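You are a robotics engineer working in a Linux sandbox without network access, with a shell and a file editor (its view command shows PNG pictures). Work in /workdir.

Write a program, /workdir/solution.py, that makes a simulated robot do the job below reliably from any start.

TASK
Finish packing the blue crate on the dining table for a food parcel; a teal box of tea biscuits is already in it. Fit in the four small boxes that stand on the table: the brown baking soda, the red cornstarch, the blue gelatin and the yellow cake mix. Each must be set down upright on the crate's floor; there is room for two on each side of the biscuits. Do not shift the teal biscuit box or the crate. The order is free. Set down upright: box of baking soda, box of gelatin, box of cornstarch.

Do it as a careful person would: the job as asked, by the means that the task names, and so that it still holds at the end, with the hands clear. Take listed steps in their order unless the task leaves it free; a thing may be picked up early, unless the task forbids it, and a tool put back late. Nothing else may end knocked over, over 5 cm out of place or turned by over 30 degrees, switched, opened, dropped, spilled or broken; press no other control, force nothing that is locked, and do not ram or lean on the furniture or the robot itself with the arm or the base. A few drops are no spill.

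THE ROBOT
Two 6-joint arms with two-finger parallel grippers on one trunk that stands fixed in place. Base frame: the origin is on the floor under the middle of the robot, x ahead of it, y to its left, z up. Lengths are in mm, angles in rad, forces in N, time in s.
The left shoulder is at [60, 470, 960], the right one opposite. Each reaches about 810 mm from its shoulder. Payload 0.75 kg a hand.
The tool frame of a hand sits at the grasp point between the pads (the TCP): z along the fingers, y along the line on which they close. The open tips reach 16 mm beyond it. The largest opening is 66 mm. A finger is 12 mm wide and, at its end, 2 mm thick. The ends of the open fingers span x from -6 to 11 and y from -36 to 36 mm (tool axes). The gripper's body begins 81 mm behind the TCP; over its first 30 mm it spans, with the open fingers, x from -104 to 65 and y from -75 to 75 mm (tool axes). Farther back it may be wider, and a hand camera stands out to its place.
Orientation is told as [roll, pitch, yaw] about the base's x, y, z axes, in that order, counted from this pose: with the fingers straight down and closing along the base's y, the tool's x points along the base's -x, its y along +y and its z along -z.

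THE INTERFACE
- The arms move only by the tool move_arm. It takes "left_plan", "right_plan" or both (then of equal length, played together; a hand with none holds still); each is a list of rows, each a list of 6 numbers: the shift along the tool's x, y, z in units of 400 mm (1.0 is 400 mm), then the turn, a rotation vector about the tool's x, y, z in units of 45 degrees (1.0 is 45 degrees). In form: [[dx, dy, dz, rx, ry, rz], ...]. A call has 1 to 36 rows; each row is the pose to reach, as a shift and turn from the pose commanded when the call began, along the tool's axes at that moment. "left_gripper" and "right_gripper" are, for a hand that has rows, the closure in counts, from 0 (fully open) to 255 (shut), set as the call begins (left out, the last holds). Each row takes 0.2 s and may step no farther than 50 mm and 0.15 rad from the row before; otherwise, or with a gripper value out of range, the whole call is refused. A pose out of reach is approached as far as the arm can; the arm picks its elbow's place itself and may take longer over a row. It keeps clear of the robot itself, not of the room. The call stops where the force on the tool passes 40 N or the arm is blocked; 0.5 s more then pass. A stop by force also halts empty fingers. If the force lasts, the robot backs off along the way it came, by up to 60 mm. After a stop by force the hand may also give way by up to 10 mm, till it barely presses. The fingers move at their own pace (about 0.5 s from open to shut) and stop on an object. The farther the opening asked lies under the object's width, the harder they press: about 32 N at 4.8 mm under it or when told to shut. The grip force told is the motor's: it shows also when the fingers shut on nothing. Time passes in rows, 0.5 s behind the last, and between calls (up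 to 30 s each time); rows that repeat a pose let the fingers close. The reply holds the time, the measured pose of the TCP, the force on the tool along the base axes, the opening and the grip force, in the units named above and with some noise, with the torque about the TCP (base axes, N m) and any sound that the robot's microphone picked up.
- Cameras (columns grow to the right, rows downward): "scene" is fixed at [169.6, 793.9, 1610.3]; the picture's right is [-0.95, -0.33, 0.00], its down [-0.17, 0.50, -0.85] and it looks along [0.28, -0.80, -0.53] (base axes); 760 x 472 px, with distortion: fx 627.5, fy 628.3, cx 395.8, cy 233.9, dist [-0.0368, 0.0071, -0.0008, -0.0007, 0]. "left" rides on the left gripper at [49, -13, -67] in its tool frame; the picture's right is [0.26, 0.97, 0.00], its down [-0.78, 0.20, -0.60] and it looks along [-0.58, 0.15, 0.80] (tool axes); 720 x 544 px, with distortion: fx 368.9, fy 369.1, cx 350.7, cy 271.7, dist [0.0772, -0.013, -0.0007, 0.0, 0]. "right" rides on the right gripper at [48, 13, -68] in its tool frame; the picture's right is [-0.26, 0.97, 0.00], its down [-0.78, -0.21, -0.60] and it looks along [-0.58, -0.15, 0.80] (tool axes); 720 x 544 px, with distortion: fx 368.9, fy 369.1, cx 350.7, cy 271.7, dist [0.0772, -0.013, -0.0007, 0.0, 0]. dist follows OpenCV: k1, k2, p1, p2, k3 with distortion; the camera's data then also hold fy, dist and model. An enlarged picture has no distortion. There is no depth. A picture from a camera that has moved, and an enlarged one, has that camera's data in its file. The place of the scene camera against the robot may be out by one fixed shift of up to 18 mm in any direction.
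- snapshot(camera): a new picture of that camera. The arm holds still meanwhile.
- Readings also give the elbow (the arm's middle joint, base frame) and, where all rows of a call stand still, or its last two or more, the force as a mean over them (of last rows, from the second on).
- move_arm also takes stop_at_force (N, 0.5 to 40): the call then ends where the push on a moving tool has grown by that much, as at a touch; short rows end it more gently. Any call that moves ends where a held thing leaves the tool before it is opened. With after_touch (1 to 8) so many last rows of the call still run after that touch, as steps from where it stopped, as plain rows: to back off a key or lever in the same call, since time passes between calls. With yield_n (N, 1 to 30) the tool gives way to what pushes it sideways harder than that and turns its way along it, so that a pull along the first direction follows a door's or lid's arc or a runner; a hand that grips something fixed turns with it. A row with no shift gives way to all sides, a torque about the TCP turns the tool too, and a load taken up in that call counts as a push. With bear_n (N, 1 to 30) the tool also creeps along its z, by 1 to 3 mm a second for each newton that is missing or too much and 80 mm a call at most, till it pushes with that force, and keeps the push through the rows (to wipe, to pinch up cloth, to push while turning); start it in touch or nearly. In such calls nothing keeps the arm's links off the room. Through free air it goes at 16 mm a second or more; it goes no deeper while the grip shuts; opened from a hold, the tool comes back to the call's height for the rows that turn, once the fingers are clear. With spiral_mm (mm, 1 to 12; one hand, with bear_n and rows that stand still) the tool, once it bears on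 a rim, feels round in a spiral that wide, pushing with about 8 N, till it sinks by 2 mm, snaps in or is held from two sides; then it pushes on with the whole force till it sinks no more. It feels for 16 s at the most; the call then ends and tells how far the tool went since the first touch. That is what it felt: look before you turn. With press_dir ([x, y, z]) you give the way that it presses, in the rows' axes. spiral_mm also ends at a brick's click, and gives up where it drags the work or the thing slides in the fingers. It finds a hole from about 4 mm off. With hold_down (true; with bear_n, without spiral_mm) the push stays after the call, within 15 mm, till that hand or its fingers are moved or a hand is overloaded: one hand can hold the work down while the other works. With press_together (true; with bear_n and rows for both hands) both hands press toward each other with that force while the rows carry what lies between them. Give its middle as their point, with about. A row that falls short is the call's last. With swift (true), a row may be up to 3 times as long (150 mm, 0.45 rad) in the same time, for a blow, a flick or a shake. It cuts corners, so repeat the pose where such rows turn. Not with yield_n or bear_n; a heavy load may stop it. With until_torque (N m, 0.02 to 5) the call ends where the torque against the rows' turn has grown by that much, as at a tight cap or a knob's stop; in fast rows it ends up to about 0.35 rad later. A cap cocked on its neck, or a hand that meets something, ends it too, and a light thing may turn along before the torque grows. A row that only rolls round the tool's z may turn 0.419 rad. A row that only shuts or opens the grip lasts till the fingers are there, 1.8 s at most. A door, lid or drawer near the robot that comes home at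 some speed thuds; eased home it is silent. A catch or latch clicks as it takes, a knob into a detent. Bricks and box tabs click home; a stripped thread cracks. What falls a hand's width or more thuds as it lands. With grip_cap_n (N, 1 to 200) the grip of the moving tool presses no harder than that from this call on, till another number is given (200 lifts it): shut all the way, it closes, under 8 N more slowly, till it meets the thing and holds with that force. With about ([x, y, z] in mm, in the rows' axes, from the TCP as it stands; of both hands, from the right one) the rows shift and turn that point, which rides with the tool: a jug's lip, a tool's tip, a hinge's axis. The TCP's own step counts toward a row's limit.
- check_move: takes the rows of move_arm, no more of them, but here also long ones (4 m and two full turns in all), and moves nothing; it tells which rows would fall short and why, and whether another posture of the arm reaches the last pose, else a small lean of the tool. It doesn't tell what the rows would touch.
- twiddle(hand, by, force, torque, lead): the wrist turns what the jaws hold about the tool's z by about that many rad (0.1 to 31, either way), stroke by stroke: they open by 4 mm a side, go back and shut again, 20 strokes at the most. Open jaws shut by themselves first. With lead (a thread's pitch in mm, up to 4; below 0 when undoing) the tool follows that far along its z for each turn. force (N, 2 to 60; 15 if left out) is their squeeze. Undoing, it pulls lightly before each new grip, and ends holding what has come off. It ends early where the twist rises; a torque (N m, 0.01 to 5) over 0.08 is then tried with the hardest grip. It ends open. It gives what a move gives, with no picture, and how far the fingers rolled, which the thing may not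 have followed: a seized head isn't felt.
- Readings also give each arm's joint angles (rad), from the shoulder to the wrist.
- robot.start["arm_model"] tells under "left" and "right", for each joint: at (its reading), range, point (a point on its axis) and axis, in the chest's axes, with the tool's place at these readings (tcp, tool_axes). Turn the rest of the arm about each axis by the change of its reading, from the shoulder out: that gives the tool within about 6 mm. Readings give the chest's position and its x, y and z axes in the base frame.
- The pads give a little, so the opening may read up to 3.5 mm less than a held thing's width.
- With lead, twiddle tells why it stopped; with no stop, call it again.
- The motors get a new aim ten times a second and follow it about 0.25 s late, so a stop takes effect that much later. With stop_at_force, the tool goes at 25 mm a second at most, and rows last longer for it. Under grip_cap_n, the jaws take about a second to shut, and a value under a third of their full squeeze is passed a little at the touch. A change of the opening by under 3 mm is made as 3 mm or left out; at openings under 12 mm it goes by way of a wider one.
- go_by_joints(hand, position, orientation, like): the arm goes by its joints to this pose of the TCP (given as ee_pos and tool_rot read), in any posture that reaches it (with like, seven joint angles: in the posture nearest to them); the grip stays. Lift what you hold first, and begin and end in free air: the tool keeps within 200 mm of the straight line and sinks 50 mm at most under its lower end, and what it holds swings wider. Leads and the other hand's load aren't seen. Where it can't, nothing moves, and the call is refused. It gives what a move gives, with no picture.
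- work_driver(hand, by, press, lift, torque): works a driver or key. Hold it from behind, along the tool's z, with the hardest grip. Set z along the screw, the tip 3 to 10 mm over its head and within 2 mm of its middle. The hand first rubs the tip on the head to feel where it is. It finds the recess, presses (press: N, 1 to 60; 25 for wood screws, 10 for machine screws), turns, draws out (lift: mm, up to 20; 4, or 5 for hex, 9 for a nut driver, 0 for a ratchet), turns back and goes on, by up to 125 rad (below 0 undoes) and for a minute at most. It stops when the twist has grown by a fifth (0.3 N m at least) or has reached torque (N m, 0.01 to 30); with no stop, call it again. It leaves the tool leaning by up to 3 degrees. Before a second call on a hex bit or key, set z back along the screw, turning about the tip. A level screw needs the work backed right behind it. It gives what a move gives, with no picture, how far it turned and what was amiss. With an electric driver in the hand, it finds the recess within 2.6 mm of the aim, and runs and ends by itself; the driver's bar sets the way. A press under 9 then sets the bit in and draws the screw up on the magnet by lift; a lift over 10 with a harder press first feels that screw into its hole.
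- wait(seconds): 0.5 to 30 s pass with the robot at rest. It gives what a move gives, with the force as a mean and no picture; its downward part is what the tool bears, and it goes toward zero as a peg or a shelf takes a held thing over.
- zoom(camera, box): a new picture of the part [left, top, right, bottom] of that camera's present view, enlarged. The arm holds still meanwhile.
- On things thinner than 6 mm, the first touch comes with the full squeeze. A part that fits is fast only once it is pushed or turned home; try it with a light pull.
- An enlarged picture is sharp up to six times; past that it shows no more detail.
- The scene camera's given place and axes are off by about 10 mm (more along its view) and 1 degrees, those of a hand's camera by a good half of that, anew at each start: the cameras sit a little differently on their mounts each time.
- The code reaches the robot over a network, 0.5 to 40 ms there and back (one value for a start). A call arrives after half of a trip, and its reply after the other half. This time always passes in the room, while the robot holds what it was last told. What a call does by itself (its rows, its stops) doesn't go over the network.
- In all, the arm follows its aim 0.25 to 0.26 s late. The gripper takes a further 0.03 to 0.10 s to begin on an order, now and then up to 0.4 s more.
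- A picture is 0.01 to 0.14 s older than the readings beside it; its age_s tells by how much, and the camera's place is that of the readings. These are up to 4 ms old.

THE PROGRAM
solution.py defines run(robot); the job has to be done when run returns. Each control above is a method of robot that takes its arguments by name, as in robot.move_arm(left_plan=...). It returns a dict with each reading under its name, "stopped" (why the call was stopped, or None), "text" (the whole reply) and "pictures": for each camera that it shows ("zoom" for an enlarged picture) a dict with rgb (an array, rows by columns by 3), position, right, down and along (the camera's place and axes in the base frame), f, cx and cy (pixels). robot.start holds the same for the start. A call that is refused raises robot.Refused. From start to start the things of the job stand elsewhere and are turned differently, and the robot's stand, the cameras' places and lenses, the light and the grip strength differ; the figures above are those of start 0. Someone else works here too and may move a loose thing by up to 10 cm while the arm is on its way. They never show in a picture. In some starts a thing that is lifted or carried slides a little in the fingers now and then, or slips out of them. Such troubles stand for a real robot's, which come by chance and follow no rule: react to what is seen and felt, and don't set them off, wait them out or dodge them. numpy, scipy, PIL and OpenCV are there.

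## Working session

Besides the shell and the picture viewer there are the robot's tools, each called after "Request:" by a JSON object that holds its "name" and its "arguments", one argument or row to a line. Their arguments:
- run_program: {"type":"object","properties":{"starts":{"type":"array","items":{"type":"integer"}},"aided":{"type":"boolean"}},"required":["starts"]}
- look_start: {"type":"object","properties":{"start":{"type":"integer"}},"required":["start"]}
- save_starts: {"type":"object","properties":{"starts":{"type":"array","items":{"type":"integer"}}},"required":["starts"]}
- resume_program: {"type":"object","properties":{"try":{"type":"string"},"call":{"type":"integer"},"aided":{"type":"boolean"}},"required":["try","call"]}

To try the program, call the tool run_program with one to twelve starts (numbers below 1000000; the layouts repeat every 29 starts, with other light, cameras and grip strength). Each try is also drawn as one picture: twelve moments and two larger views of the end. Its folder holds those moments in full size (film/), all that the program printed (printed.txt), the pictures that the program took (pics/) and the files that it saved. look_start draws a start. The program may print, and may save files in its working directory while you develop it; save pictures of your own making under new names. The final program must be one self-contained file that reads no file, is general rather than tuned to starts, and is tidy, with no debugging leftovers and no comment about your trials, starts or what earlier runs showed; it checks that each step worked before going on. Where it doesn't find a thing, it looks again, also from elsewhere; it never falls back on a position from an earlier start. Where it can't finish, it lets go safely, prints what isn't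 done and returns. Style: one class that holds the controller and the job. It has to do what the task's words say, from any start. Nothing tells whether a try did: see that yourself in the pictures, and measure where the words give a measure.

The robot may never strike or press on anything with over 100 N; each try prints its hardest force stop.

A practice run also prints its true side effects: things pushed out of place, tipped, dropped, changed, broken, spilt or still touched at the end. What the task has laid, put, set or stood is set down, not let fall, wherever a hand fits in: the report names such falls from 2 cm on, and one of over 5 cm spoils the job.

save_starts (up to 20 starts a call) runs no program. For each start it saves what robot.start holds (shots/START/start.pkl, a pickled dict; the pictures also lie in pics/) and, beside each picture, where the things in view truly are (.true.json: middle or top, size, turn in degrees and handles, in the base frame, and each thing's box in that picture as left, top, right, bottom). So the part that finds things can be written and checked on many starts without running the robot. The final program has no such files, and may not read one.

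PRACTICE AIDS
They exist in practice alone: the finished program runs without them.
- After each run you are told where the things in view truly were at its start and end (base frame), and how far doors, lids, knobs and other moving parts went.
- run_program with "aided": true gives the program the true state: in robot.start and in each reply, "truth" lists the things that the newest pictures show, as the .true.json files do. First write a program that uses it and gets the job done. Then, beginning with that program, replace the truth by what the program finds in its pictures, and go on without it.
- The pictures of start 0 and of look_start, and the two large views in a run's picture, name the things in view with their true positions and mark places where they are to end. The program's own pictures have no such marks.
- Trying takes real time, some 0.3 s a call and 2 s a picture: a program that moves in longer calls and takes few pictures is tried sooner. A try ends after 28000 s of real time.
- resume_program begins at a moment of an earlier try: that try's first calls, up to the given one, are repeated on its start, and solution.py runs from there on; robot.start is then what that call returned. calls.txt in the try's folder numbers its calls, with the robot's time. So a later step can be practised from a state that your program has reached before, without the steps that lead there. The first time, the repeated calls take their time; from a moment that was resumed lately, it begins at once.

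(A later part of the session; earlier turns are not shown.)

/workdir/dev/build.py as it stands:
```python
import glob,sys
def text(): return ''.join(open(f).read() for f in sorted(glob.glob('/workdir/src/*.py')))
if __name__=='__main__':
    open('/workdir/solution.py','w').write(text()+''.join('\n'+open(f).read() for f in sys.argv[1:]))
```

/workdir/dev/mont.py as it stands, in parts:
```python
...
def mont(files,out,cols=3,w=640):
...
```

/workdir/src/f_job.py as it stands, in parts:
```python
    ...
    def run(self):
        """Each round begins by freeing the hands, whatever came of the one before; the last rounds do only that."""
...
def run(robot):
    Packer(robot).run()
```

```bash
cd /workdir && cp solution.py dev/solution_v5.py && ls runs/020_start115 runs/020_start115/film && ls runs/020_start115/pics | wc -l && cat runs/020_start115/printed.txt && head -c 6000 runs/020_start115/calls.txt
```

```text
runs/020_start115:
calls.txt
film
film.png
pics
printed.txt
solution.py

runs/020_start115/film:
00_0s.png
01_90s.png
02_225s.png
03_405s.png
04_584s.png
05_800s.png
06_999s.png
07_1284s.png
08_1421s.png
09_1495s.png
10_1665s.png
11_1738s.png
774
Setback: the baking soda slipped out of the fingers.
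Setback: a box isn't where it was.
Setback: a box isn't where it was.
Setback: a box isn't where it was.
Setback: a box isn't where it was.
Setback: a box isn't where it was.
Setback: a box isn't where it was.
Setback: a box isn't where it was.
Setback: a box isn't where it was.
Setback: a box isn't where it was.
Setback: a box isn't where it was.
Setback: the baking soda isn't seen in the fingers.
Setback: the gelatin isn't seen in the fingers.
Setback: the gelatin isn't seen in the fingers.
Setback: the crate isn't where it was.
Not done: baking soda, gelatin not packed.
1 0.1 s snapshot
2 0.2 s snapshot
3 0.2 s snapshot
4 7.2 s move_arm
5 7.2 s snapshot
6 11.6 s move_arm
7 15.7 s move_arm
8 15.7 s snapshot
9 19.7 s move_arm
10 19.7 s snapshot
11 22.1 s move_arm
12 22.1 s snapshot
13 27.3 s move_arm
14 27.3 s snapshot
15 31.3 s move_arm
16 31.3 s snapshot
17 31.4 s snapshot
18 53.2 s move_arm
19 56.5 s move_arm
20 56.6 s zoom
21 56.6 s zoom
22 56.6 s snapshot
23 58.1 s move_arm
24 60.0 s move_arm
25 60.0 s zoom
26 60.1 s snapshot
27 63.5 s move_arm
28 64.8 s move_arm
29 64.8 s zoom
30 64.9 s zoom
31 64.9 s snapshot
32 73.1 s move_arm
33 79.0 s move_arm
34 79.0 s zoom
35 79.1 s zoom
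36 79.1 s snapshot
37 80.4 s move_arm
38 82.1 s move_arm
39 84.2 s move_arm
40 84.2 s zoom
41 84.3 s zoom
42 84.3 s snapshot
43 85.3 s move_arm
44 86.9 s move_arm
45 87.8 s move_arm
46 90.2 s move_arm
47 91.3 s move_arm
48 93.0 s move_arm
49 97.3 s move_arm
50 97.4 s snapshot
51 97.4 s snapshot
52 97.5 s snapshot
53 101.3 s move_arm
54 104.6 s move_arm
55 104.6 s zoom
56 104.7 s zoom
57 104.7 s snapshot
58 105.9 s move_arm
59 106.9 s move_arm
60 107.8 s move_arm
61 109.5 s move_arm
62 109.6 s zoom
63 109.6 s snapshot
64 113.2 s move_arm
65 114.5 s move_arm
66 114.6 s zoom
67 114.6 s zoom
68 114.7 s snapshot
69 117.7 s move_arm
70 123.5 s move_arm
71 130.0 s move_arm
72 131.1 s move_arm
73 132.2 s move_arm
74 137.0 s move_arm
75 137.0 s zoom
76 137.0 s snapshot
77 137.1 s snapshot
78 143.3 s move_arm
79 147.7 s move_arm
80 147.7 s snapshot
81 151.7 s move_arm
82 155.4 s move_arm
83 155.4 s snapshot
84 160.6 s move_arm
85 165.5 s move_arm
86 165.5 s snapshot
87 169.9 s move_arm
88 169.9 s snapshot
89 170.0 s snapshot
90 176.3 s move_arm
91 181.7 s move_arm
92 181.7 s zoom
93 181.7 s zoom
94 181.8 s snapshot
95 183.1 s move_arm
96 185.0 s move_arm
97 185.0 s zoom
98 185.1 s snapshot
99 187.3 s move_arm
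100 192.6 s move_arm
101 192.6 s zoom
102 192.7 s snapshot
103 192.7 s snapshot
104 198.7 s move_arm
105 202.8 s move_arm
106 202.8 s snapshot
107 206.8 s move_arm
108 210.5 s move_arm
109 210.5 s snapshot
110 215.7 s move_arm
111 220.6 s move_arm
112 220.7 s snapshot
113 225.0 s move_arm
114 225.0 s snapshot
115 225.1 s snapshot
116 231.5 s move_arm
117 236.9 s move_arm
118 236.9 s zoom
119 236.9 s zoom
120 237.0 s snapshot
121 238.2 s move_arm
122 239.2 s move_arm
123 240.1 s move_arm
124 241.0 s move_arm
125 242.0 s move_arm
126 243.7 s move_arm
127 243.7 s zoom
128 243.8 s snapshot
129 245.8 s move_arm
130 251.1 s move_arm
131 251.1 s zoom
132 251.2 s snapshot
133 251.2 s snapshot
134 257.0 s move_arm
135 261.2 s move_arm
136 261.2 s snapshot
137 265.4 s move_arm
138 269.1 s move_arm
139 269.1 s snapshot
140 274.3 s move_arm
141 279.2 s move_arm
142 279.2 s snapshot
143 283.2 s move_arm
144 286.9 s move_arm
145 286.9 s snapshot
146 287.0 s snapshot
147 293.9 s move_arm
148 299.0 s move_arm
149 303.9 s move_arm
150 304.0 s zoom
151 304.0 s zoom
152 304.0 s snapshot
153 305.5 s move_arm
154 307.3 s move_arm
155 308.2 s move_arm
156 308.2 s zoom
157 308.3 s snapshot
158 310.7 s move_arm
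159 315.8 s move_arm
160 315.9 s zoom
161 315.9 s snapshot
162 315.9 s snapshot
163 321.9 s move_arm
164 326.0 s move_arm
165 326.0 s snapshot
166 330.0 s move_arm
167 333.7 s move_arm
168 333.8 s snapshot
169 338.9 s move_arm
170 343.9 s move_arm
171 343.9 s snapshot
172 347.9 s move_arm
173 351.6 s move_arm
174 351.6 s snapshot
175 351.6 s snapshot
176 360.8 s move_arm
177 360.8 s snapshot
178 365.2 s move_arm
179 365.2 s snapshot
180 368.1 s move_arm
181 368.2 s snapshot
182 372.9 s move_arm
183 373.0 s snapshot
184 377.3 s move_arm
185 377.4 s snapshot
186 380.9 s move_arm
187 380.9 s snapshot
188 381.0 s snapshot
189 393.9 s move_arm
190 393.9 s zoom
191 393.9 s zoom
192 393.9 s snapshot
193 395.2 s move_arm
194 397.0 s move_arm
195 397.0 s zoom
196 397.0 s snapshot
197 399.3 s move_arm
198 404.6 s move_arm
199 404.6 s zoom
200 404.7 s snapshot
201 404.7 s snapshot
202 410.8 s move_arm
203 415.1 s move_arm
204 415.1 s snapshot
205 419.1 s move_arm
206 422.8 s move_arm
207 422.8 s snapshot
208 428.1 s move_arm
209 433.0 s move_arm
210 433.1 s snapshot
211 437.4 s move_arm
212 437.4 s snapshot
213 437.5 s snapshot
214 446.4 s move_arm
215 446.4 s snapshot
216 450.8 s move_arm
217 450.8 s snapshot
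218 453.8 s move_arm
219 453.8 s snapshot
220 458.6 s move_arm
221 458.6 s snapshot
222 463.1 s move_arm
223 463.1 s snapshot
224 466.6 s move_arm
225 466.7 s snapshot
226 466.7 s snapshot
227 479.5 s move_arm
228 479.5 s zoom
229 479.6 s zoom
230 479.6 s snapshot
231 481.1 s move_arm
232 482.0 s move_arm
233 483.8 s move_arm
234 483.8 s zoom
235 483.8 s snapshot
236 486.2 s move_arm
237 491.4 s move_arm
238 491.4 s zoom
239 491.4 s snapshot
240 491.5 s snapshot
241 497.6 s move_arm
242 501.9 s move_arm
243 501.9 s snapshot
244 505.9 s move_arm
245 509.6 s move_arm
246 509.6 s snapshot
247 514.8 s move_arm
248 519.7 s move_arm
249 519.7 s snapshot
250 524.1 s move_arm
251 524.1 s snapshot
252 524.2 s snapshot
253 533.3 s move_arm
254 533.4 s snapshot
255 537.7 s move_arm
256 537.7 s snapshot
257 540.7 s move_arm
258 540.7 s snapshot
259 545.5 s move_arm
260 545.5 s snapshot
261 549.9 s move_arm
262 549.9 s snapshot
263 553.5 s move_arm
264 553.5 s snapshot
265 553.5 s snapshot
266 564.1 s move_arm
267 564.1 s snapshot
268 568.5 s move_arm
269 572.6 s move_arm
270 572.6 s snapshot
271 576.6 s move_arm
272 576.6 s snapshot
273 580.6 s move_arm
274 584.3 s move_arm
275 584.3 s snapshot
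276 589.3 s move_arm
277 589.3 s snapshot
278 593.3 s move_arm
279 593.3 s snapshot
280 593.4 s snapshot
281 606.0 s move_arm
282 606.0 s zoom
283 606.1 s zoom
284 606.1 s snapshot
285 607.4 s move_arm
286 609.1 s move_arm
287 609.1 s zoom
288 609.2 s snapshot
289 611.4 s move_arm
290 616.8 s move_arm
291 616.8 s zoom
292 616.8 s snapshot
293 616.9 s snapshot
294 622.9 s move_arm
295 627.3 s move_arm
296 627.3 s snapshot
297 631.2 s move_arm
298 635.0 s move_arm
299 635.0 s snapshot
300 640.1 s move_arm
301 645.1 s move_arm
```

View /workdir/runs/020_start115/film.png

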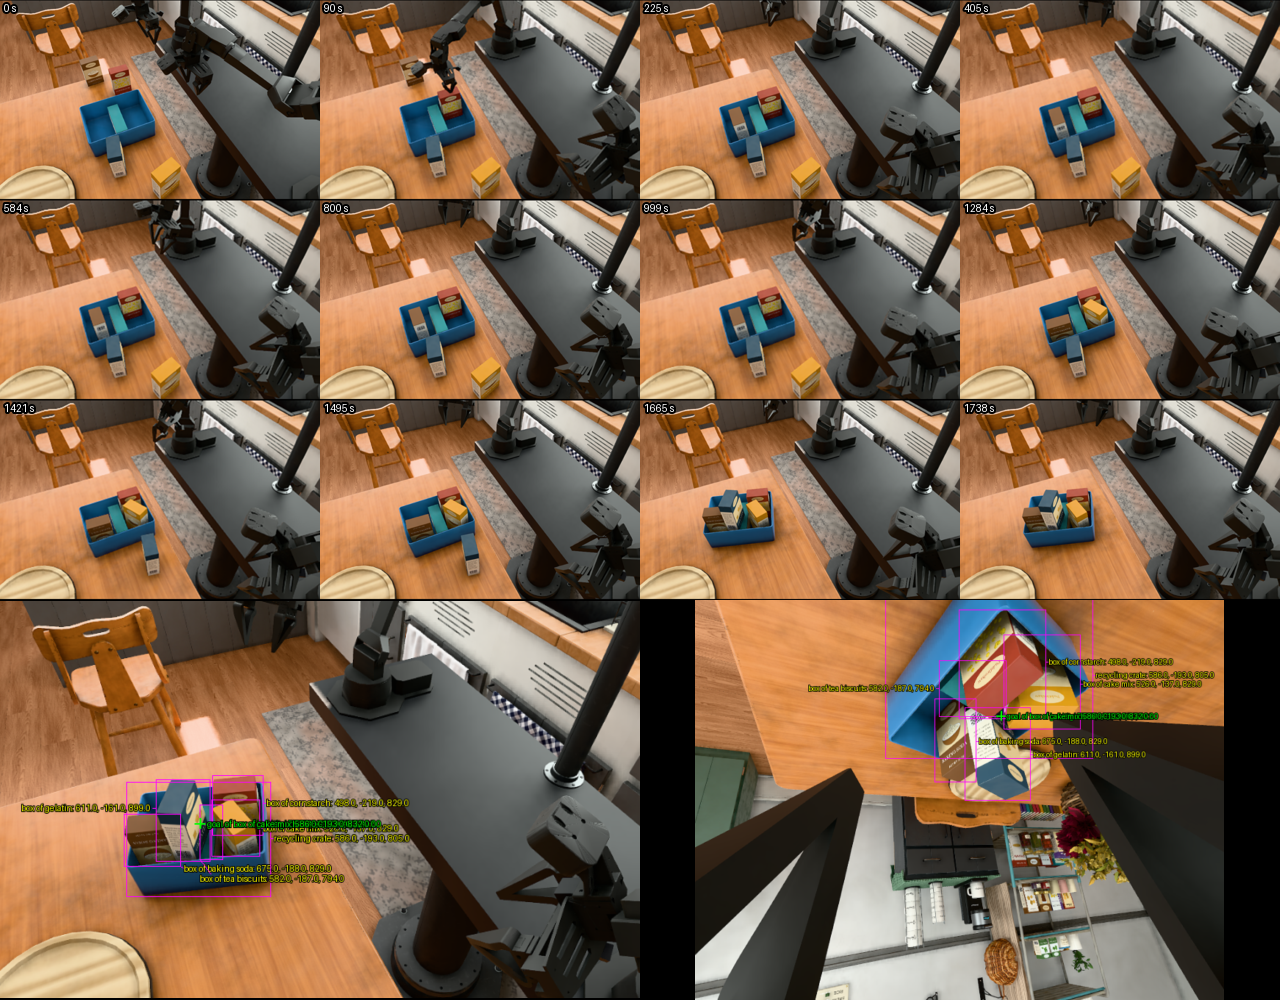

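```bash
cd /workdir && ls runs/020_start115/pics | grep png | head -70 | tr '\n' ' '; cat dev/mont.py; cat dev/logger.py; cat dev/replay.py
```

```text
000_left.png 000_right.png 000_scene.png 001_scene.png 002_left.png 003_right.png 006_left.png 010_left.png 012_left.png 015_right.png 018_right.png 020_right.png 021_scene.png 025_zoom.png 026_zoom.png 027_right.png 031_zoom.png 032_right.png 035_zoom.png 036_zoom.png 037_right.png 042_zoom.png 043_zoom.png 044_right.png 049_zoom.png 050_zoom.png 051_right.png 061_scene.png 062_left.png 063_right.png 067_zoom.png 068_zoom.png 069_right.png 074_zoom.png 075_right.png 079_zoom.png 080_zoom.png 081_right.png 091_zoom.png 092_left.png 093_right.png 097_left.png 100_left.png 104_right.png 107_right.png 108_scene.png 112_zoom.png 113_zoom.png 114_right.png 117_zoom.png 118_right.png 122_zoom.png 123_left.png 124_right.png 128_left.png 131_left.png 135_right.png 137_right.png 138_scene.png 141_zoom.png 142_zoom.png 143_right.png 151_zoom.png 152_right.png 156_zoom.png 157_left.png 158_right.png 161_left.png 165_left.png 168_right.png import sys,cv2,numpy as np,os
def mont(files,out,cols=3,w=640):
    ims=[]
    for f in files:
        i=cv2.imread(f) if isinstance(f,str) else f
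        h=int(w*544/720); s=min(w/i.shape[1],h/i.shape[0])
        j=cv2.resize(i,None,fx=s,fy=s,interpolation=cv2.INTER_AREA); o=np.zeros((h,w,3),np.uint8); o[:min(h,j.shape[0]),:min(w,j.shape[1])]=j[:h,:w]
        if isinstance(f,str): cv2.putText(o,os.path.basename(f)[:-4],(5,20),0,0.6,(0,255,0),2)
        ims.append(o)
    while len(ims)%cols: ims.append(ims[0]*0)
    cv2.imwrite(out,np.vstack([np.hstack(ims[r:r+cols]) for r in range(0,len(ims),cols)]))
if __name__=='__main__': mont(sys.argv[4:],sys.argv[1],int(sys.argv[2]),int(sys.argv[3]))
import pickle, time, traceback
np.set_printoptions(precision=1,suppress=True,linewidth=220)
class Spy:
    def __init__(s,robot,out):
        s.r=robot; s.start=robot.start; s.Refused=robot.Refused; s.calls=[]; s.out=out; s.truth={}; s.n=0; s.note(robot.start,'start',{})
    def note(s,r,name,kw):
        s.calls.append((name,kw,{k:({c:{a:b for a,b in p.items() if a!='rgb'} for c,p in v.items()} if k=='pictures' else v) for k,v in r.items()}))
        for t in r.get('truth') or []:
            n='crate' if 'crate' in t['name'] else 'biscuits' if 'biscuit' in t['name'] else t['name'][7:]
            if 'yaw' in t: s.truth[n]=t
        extra=[l for l in r.get('text','').split('\n') if l and not l.startswith(('left','right','chest','time_s','truth','stop'))]
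        extra+=[l for l in r.get('text','').split('\n') if 'out of reach' in l]
        if name not in('start','zoom','snapshot') and (r.get('stopped') or extra): print('   !!',s.n,name,(r.get('stopped') or '')[:75],extra,file=s.out)
    def __getattr__(s,name):
        def call(**kw):
            r=getattr(s.r,name)(**kw); s.n+=1; s.note(r,name,kw); return r
        return call
class Logged(Packer):
    deep=0
    def log(s,*a): print('%3d'%s.robot.n,*a,file=s.robot.out,flush=True)
    def read(s,r):
        super().read(r)
        for h,a in s.arms.items(): a.force=np.array(r[h+'_wrist_force'])
    def view_of(s,c,p):
        s.deep+=1; v=super().view_of(c,p); s.deep-=1; v.n=s.robot.n; s.fresh=getattr(s,'fresh',[])[-13:]+[v]; return v
    def measure(s,v,n,search=None):
        f=super().measure(v,n,search)
        s.fits=getattr(s,'fits',[])+(['%s:%.2f/%d'%(v.camera[0],f.support,f.count)] if f else [])
        return f
    def follow(s,n,views,*a,**k):
        s.fits=[]; r=super().follow(n,views,*a,**k); r.fits=s.fits
        if not s.deep and r.due: s.log('   follow',n,*s.fits,s.err(n),'GONE' if r.gone else '')
        return r
    def best_of(s,t):
        s.deep+=1; r=super().best_of(t); s.deep-=1; return r
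    def adopt(s,r):
        ok=super().adopt(r)
        if r.due: s.log('   adopt' if ok else '   REJECT',r.name,'merit %.0f'%r.merit,*r.fits,s.err(r.name) if ok else r.place[:3,3])
        return ok
    def err(s,n):
        T=s.robot.truth
        if n not in s.anchor or 'crate' not in s.anchor: return ''
        P=s.where(n); txt='at %s yaw %.0f tilt %.1f'%(P[:3,3],yaw_of(P)/DEG,tilt_of(P)/DEG)
        if n in T and 'crate' in T:
            e=P[:3,3]-T[n]['centre']; ec=s.where('crate')[:3,3]-T['crate']['centre']
            txt+=' ERR %s %.1f'%(e-ec*(n!='crate'),wrap(yaw_of(P)/DEG-T[n]['yaw']+90*(n=='biscuits'),180))
        return txt
    def flush(s):
        for v in getattr(s,'fresh',[]):
            im=v.image[:,:,::-1].clip(0,255).astype(np.uint8).copy()
            for n in s.anchor:
                e=visible_edges(v,MODELS[n],inverse(s.camera(v))@s.where(n,view=v),lambda P,e:np.zeros(len(P),bool))
                for q in e.pixel: cv2.circle(im,tuple((q*16).astype(int)),14,(0,255,0),-1,cv2.LINE_AA,4)
            cv2.imwrite('ov%03d_%s.jpg'%(v.n,v.camera),im,[cv2.IMWRITE_JPEG_QUALITY,80])
        s.fresh=[]
    def drive(s,hand,path,*a,**k):
        if 'crate' in s.anchor: s.flush()
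        try: super().drive(hand,path,*a,**k)
        finally:
            g=tool_at(hand,path[-1]); A=s.arms[hand]; m=s.miss(hand,g)
            s.log(' drive',hand,len(path),'to',g[:3,3],'miss',m.mean(0),'max %.1f'%np.abs(m).max(),'q',s.true_joints(hand)/DEG,'bias',A.bias/DEG,'F',A.force,'w',A.width,'S %.0f'%strain_at(hand,s.true_joints(hand)))
    def set_fingers(s,hand,w):
        s.flush(); super().set_fingers(hand,w); s.log(' fingers',hand,w,s.arms[hand].width)
    def choose(s,held=None):
        t=time.process_time(); p=super().choose(held)
        if p: s.log('CHOOSE','held' if held else '',p.name,p.hand,'lean %.0f'%(np.arccos(min(1,-p.grip[2,2]))/DEG),'from',s.where(p.name)[:3,3],'%.0f'%(yaw_of(s.where(p.name))/DEG),'to',p.end[:3,3],'%.0f'%(yaw_of(p.end)/DEG),'PACKS' if p.packs else 'DRAGS skew %.0f'%(wrap(np.arctan2(-p.grasp[0,1],p.grasp[1,1]),np.pi)/DEG) if p.drags else 'TABLE','cost %.1f'%p.cost,'%.1fs'%(time.process_time()-t))
        else: s.log('CHOOSE nothing',held)
        return p
    def check_hold(s,n):
        super().check_hold(n); G=inverse(s.in_hand(n)); s.log('  hold',n,'pads',carry(G,PADS[None])[0],'lean %.1f'%(np.arccos(min(1,-G[2,2]))/DEG),'y axis',G[:3,1]/DEG)
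    def landing(s,step):
        g=super().landing(step); G=inverse(s.in_hand(step.name)); sl=np.abs(carry(step.grip@inverse(G),corners(BOX))-corners(BOX)).max()
        s.log('  LANDING' if g is None or sl>=9 else '  landing','none' if g is None else 'ok','slide %.1f'%sl,'off',s.where(step.name)[:3,3]-step.end[:3,3]); return g
    def way_down(s,n):
        d=super().way_down(n); s.log('WAY DOWN',d); return d
    def set_down(s,n):
        super().set_down(n); s.robot.snapshot(camera='scene') if s.robot.truth else 0; s.log('LET GO',n,s.err(n),'TRUE',*[s.robot.truth.get(n,{}).get(k) for k in ('centre','yaw','tilt')])
    def take_note(s,t):
        s.log('SETBACK',t); super().take_note(t)
_require=require
def run(robot):
    global require
    out=open('log.txt','w'); spy=Spy(robot,out); p=Logged(spy); t=time.time()
    def require(c,tr):
        if not c: p.log('TROUBLE',tr)
        _require(c,tr)
    try: p.run()
    except Exception: traceback.print_exc(); traceback.print_exc(file=out)
    p.flush(); p.log('END %.0fs cpu %.0fs'%(time.time()-t,time.process_time()),'offsets',*[p.state[PART[h+' joints']]/DEG for h in HANDS])
    pickle.dump(spy.calls,open('calls.pkl','wb')); out.close()
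from lib import *
class Replay:
    Refused=KeyError
    def __init__(s,d):
        s.calls=pickle.load(open(d+'/calls.pkl','rb')); s.n=0
        s.files=[f for f in sorted(glob.glob(d+'/pics/*.png')) if not os.path.basename(f).startswith('000')]
        s.start=s.calls[0][2]
        for c,p in s.start['pictures'].items(): p['rgb']=cv2.imread(f'{d}/pics/000_{c}.png')[:,:,::-1]
    def __getattr__(s,name):
        def call(**kw):
            while True:
                s.n+=1
                if s.n>=len(s.calls): raise EOFError
                n,k,r=s.calls[s.n]
                r=dict(r,pictures={c:dict(p,file=s.files.pop(0)) for c,p in r.get('pictures',{}).items()})
                if n==name and k.get('camera')==kw.get('camera'): break
                if not (n=='snapshot' and k['camera']=='scene'): raise EOFError
            for p in r['pictures'].values(): p['rgb']=cv2.imread(p['file'])[:,:,::-1]
            return r
        return call
class Collect(Packer):
    def view_of(s,c,p):
        v=super().view_of(c,p); v.pic={k:x for k,x in p.items() if k!='rgb'}; s.fresh.append(v); return v
    def drive(s,*a,**k):
        if set(BOXES)<=set(s.anchor):
            for v in s.fresh:
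                if 'file' in v.pic: s.data.append(dict(pic=v.pic,camera=v.camera,cam=s.camera(v),balls=v.balls,usable=np.packbits(v.usable),things={n:s.where(n,view=v) for n in s.anchor}))
            s.fresh=[]
        super().drive(*a,**k)
if __name__=='__main__':
  for d in sys.argv[1:]:
    p=Collect.__new__(Collect); p.fresh=[]; p.data=[]; r=Replay(d); p.__init__(r)
    try: p.pack()
    except (EOFError,RuntimeError) as e: print('ended',repr(e))
    print(d,r.n,len(r.calls),len(p.data),flush=True); pickle.dump(p.data,open(d+'/views.pkl','wb'))
```

```bash
cd /workdir/runs/020_start115/pics && python ../../../dev/mont.py /tmp/m1.png 3 600 079_zoom.png 080_zoom.png 081_right.png 091_zoom.png 092_left.png 093_right.png 112_zoom.png 113_zoom.png 114_right.png 117_zoom.png 118_right.png 122_zoom.png
```

```text
(no output)
```

View /tmp/m1.png

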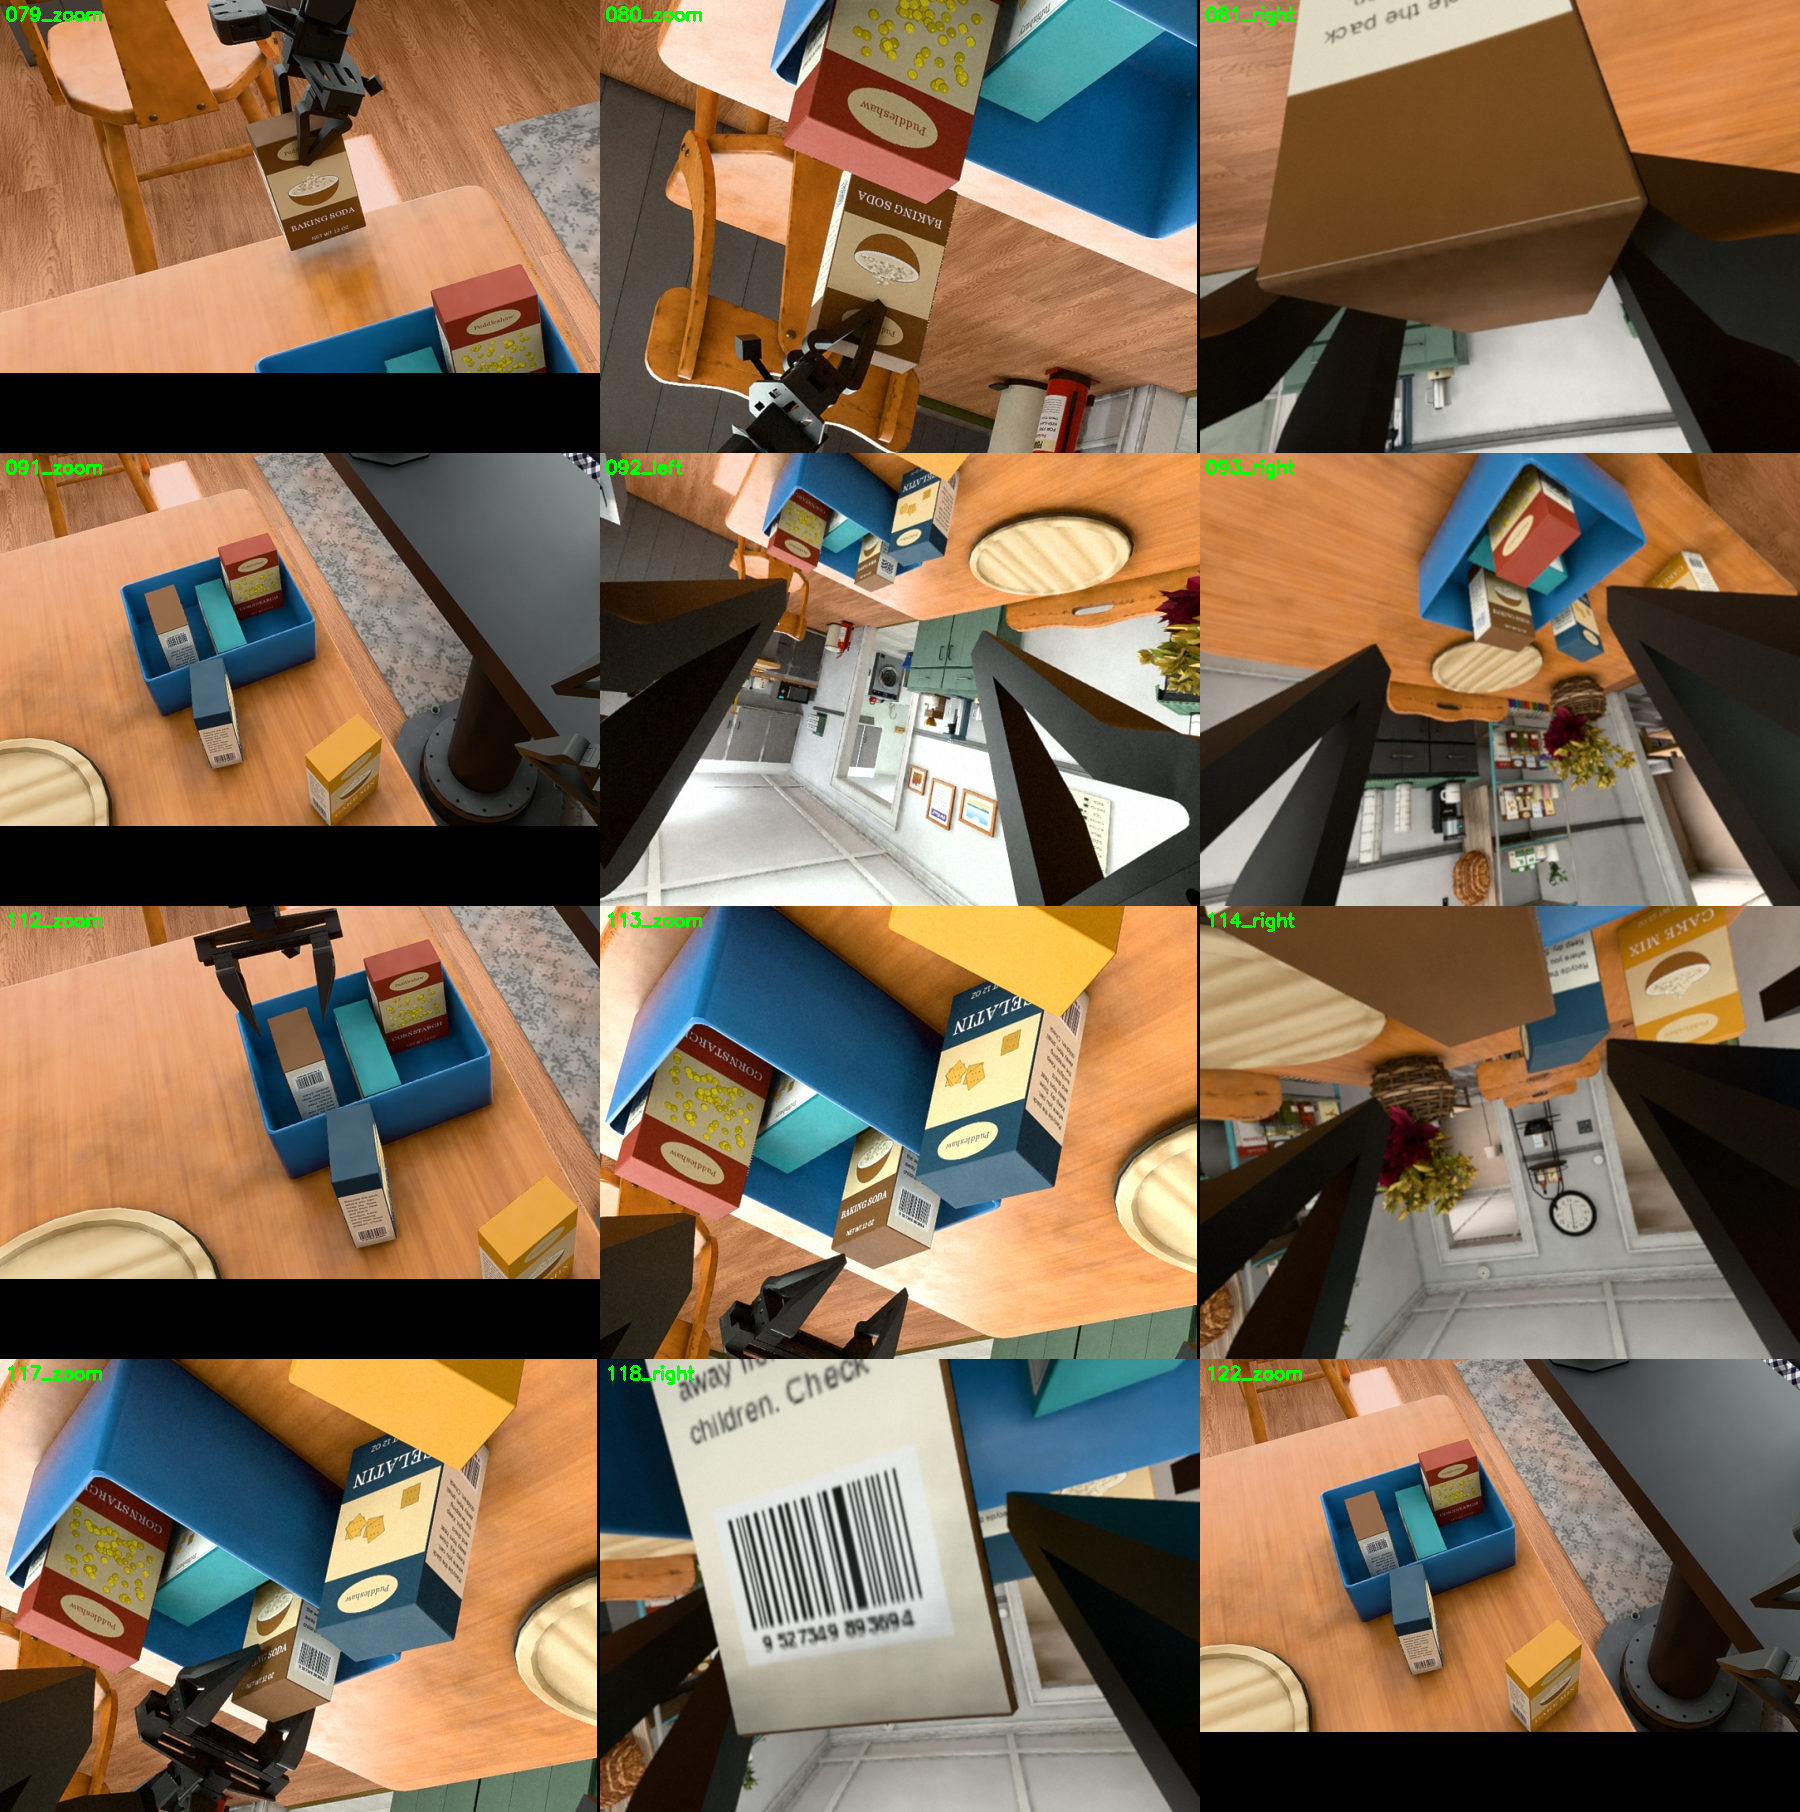

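```bash
cd /workdir && grep -H "slipped out" runs/*/printed.txt | cut -c1-140; ls runs | wc -l; grep -H "held too high" runs/*/printed.txt | wc -l; cd runs/020_start115/film && python ../../../dev/mont.py /tmp/m2.png 3 640 06_999s.png 07_1284s.png 08_1421s.png 09_1495s.png 10_1665s.png 11_1738s.png
```

```text
runs/013_start50/printed.txt:Setback: the cornstarch slipped out of the fingers.
runs/014_start69/printed.txt:Setback: the gelatin slipped out of the fingers.
runs/016_start92/printed.txt:Setback: the cake mix slipped out of the fingers.
runs/018_start104/printed.txt:Setback: the baking soda slipped out of the fingers.
runs/019_start91/printed.txt:Setback: the cake mix slipped out of the fingers.
runs/020_start115/printed.txt:Setback: the baking soda slipped out of the fingers.
127
23
```

View /tmp/m2.png

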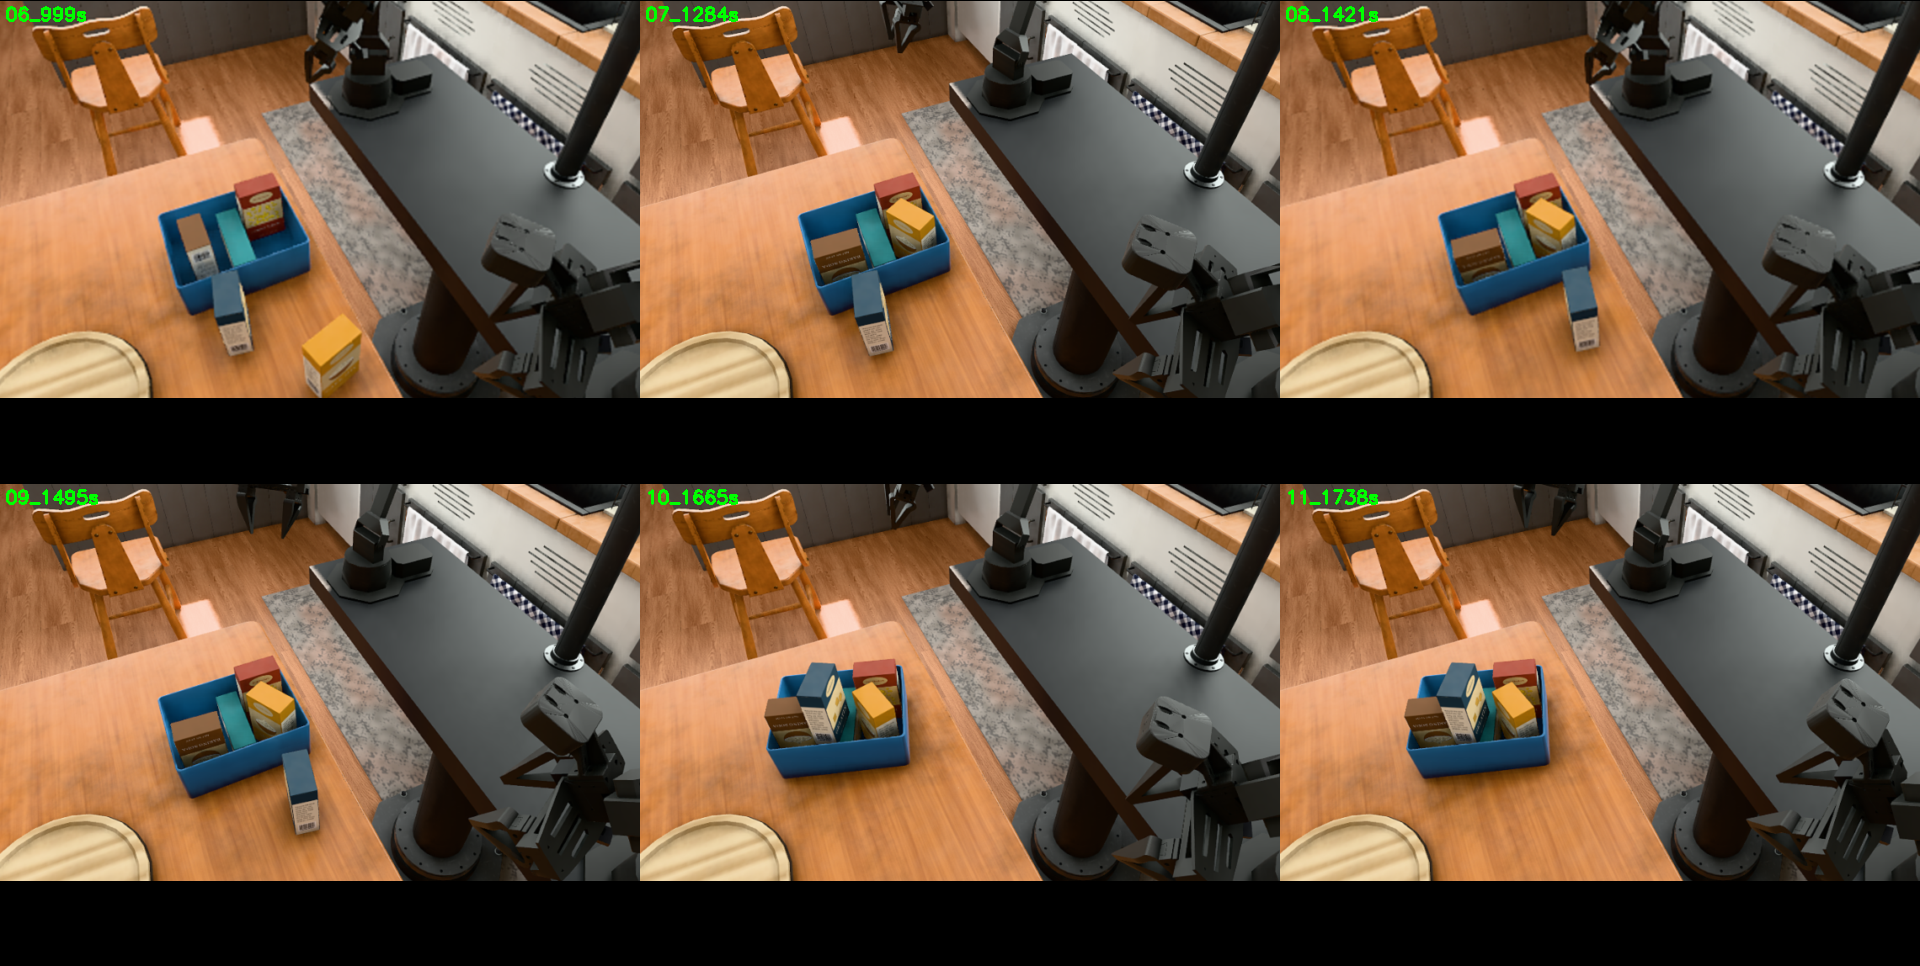

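```bash
cd /workdir && python dev/build.py dev/logger.py && sed -n 690,812p runs/020_start115/calls.txt | tr '\n' ';'
```

```text
690 1491.1 s snapshot;691 1495.1 s move_arm;692 1495.1 s snapshot;693 1495.1 s snapshot;694 1503.5 s move_arm;695 1508.7 s move_arm;696 1508.7 s zoom;697 1508.7 s zoom;698 1508.8 s snapshot;699 1510.0 s move_arm;700 1511.3 s move_arm;701 1513.2 s move_arm;702 1513.3 s zoom;703 1513.3 s snapshot;704 1516.9 s move_arm;705 1518.5 s move_arm;706 1518.5 s zoom;707 1518.5 s zoom;708 1518.6 s snapshot;709 1520.5 s move_arm;710 1526.5 s move_arm;711 1532.2 s move_arm;712 1532.2 s zoom;713 1532.3 s zoom;714 1532.3 s snapshot;715 1534.0 s move_arm;716 1535.4 s move_arm;717 1537.2 s move_arm;718 1538.1 s move_arm;719 1540.8 s move_arm;720 1542.6 s move_arm;721 1543.5 s move_arm;722 1544.5 s move_arm;723 1545.4 s move_arm;724 1545.4 s zoom;725 1545.4 s zoom;726 1545.5 s snapshot;727 1546.2 s zoom;728 1546.2 s zoom;729 1546.3 s snapshot;730 1548.8 s move_arm;731 1550.5 s move_arm;732 1552.5 s move_arm;733 1553.4 s move_arm;734 1555.1 s move_arm;735 1556.3 s move_arm;736 1560.8 s move_arm;737 1560.8 s zoom;738 1560.8 s zoom;739 1560.9 s snapshot;740 1561.0 s snapshot;741 1561.0 s snapshot;742 1561.0 s snapshot;743 1566.3 s move_arm;744 1566.3 s snapshot;745 1570.7 s move_arm;746 1574.8 s move_arm;747 1574.8 s snapshot;748 1578.8 s move_arm;749 1578.8 s snapshot;750 1583.0 s move_arm;751 1586.9 s move_arm;752 1587.0 s snapshot;753 1591.9 s move_arm;754 1591.9 s snapshot;755 1595.9 s move_arm;756 1595.9 s snapshot;757 1596.0 s snapshot;758 1602.0 s move_arm;759 1602.1 s snapshot;760 1606.4 s move_arm;761 1606.5 s snapshot;762 1609.7 s move_arm;763 1609.8 s snapshot;764 1615.3 s move_arm;765 1615.3 s snapshot;766 1619.9 s move_arm;767 1619.9 s snapshot;768 1623.5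 s move_arm;769 1623.5 s snapshot;770 1623.6 s snapshot;771 1636.0 s zoom;772 1636.0 s zoom;773 1636.1 s zoom;774 1642.3 s move_arm;775 1646.5 s move_arm;776 1646.5 s snapshot;777 1650.9 s move_arm;778 1650.9 s snapshot;779 1656.0 s move_arm;780 1660.7 s move_arm;781 1660.7 s snapshot;782 1665.1 s move_arm;783 1665.1 s snapshot;784 1665.2 s snapshot;785 1675.3 s move_arm;786 1675.4 s snapshot;787 1679.7 s move_arm;788 1679.8 s snapshot;789 1682.9 s move_arm;790 1682.9 s snapshot;791 1687.9 s move_arm;792 1687.9 s snapshot;793 1692.5 s move_arm;794 1692.5 s snapshot;795 1696.1 s move_arm;796 1696.1 s snapshot;797 1696.2 s snapshot;798 1708.2 s move_arm;799 1708.2 s snapshot;800 1712.6 s move_arm;801 1716.7 s move_arm;802 1716.7 s snapshot;803 1720.9 s move_arm;804 1720.9 s snapshot;805 1724.9 s move_arm;806 1728.6 s move_arm;807 1728.6 s snapshot;808 1733.6 s move_arm;809 1733.6 s snapshot;810 1737.5 s move_arm;811 1737.6 s snapshot;812 1737.6 s snapshot;
```

Request:
{"name": "run_program", "arguments": {
  "starts": [115],
  "aided": true
}}

```text
start 115: the program ran to its end; ended at 329 s after 222 calls; force stops 0; side effects: none; picture: runs/021_start115/film.png
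truly, at the start (base frame, mm): box of baking soda middle [560.0, -499.0, 825.0], turned -176.0 degrees; recycling crate middle [530.0, -150.0, 805.0], turned 0.0 degrees; box of gelatin middle [582.0, 22.0, 825.0], turned -100.0 degrees; box of cornstarch middle [450.0, -370.0, 825.0], turned 0.0 degrees; box of cake mix middle [456.0, 171.0, 825.0], turned 17.0 degrees; box of tea biscuits middle [530.0, -150.0, 794.0], turned 90.0 degrees
truly, at the end (base frame, mm): box of baking soda middle [602.0, -187.0, 829.0], turned -120.0 degrees; recycling crate middle [530.0, -150.0, 805.0], turned 0.0 degrees; box of gelatin middle [603.0, -89.0, 829.0], turned -179.0 degrees; box of cornstarch middle [455.0, -200.0, 829.0], turned 0.0 degrees; box of cake mix middle [456.0, -114.0, 829.0], turned -60.0 degrees; box of tea biscuits middle [530.0, -150.0, 794.0], turned 90.0 degrees
Setback: the cornstarch is held too high.
All four boxes stand upright in the crate.
```

```bash
cd /workdir && python dev/build.py && cd runs/020_start115 && python - <<'E'
import os,subprocess
files=sorted([f for f in os.listdir('pics') if f.endswith('.png') and not f.startswith('000')],key=lambda f:int(f.split('_')[0]))
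calls=[l.split() for l in open('calls.txt') if 'zoom' in l or 'snapshot' in l]
print(len(files),len(calls))
m={int(c[0]):f for c,f in zip(calls,files)}
sel=[m[k] for k in (706,707,708,712,713,714,724,725,726,737,738,739)]
print(sel)
subprocess.run(['python','../../dev/mont.py','/tmp/m3.png','3','600']+['pics/'+f for f in sel])
E
```

```text
384 384
['753_zoom.png', '754_zoom.png', '755_right.png', '759_zoom.png', '760_zoom.png', '761_right.png', '771_zoom.png', '772_zoom.png', '773_right.png', '784_zoom.png', '785_zoom.png', '786_right.png']
```

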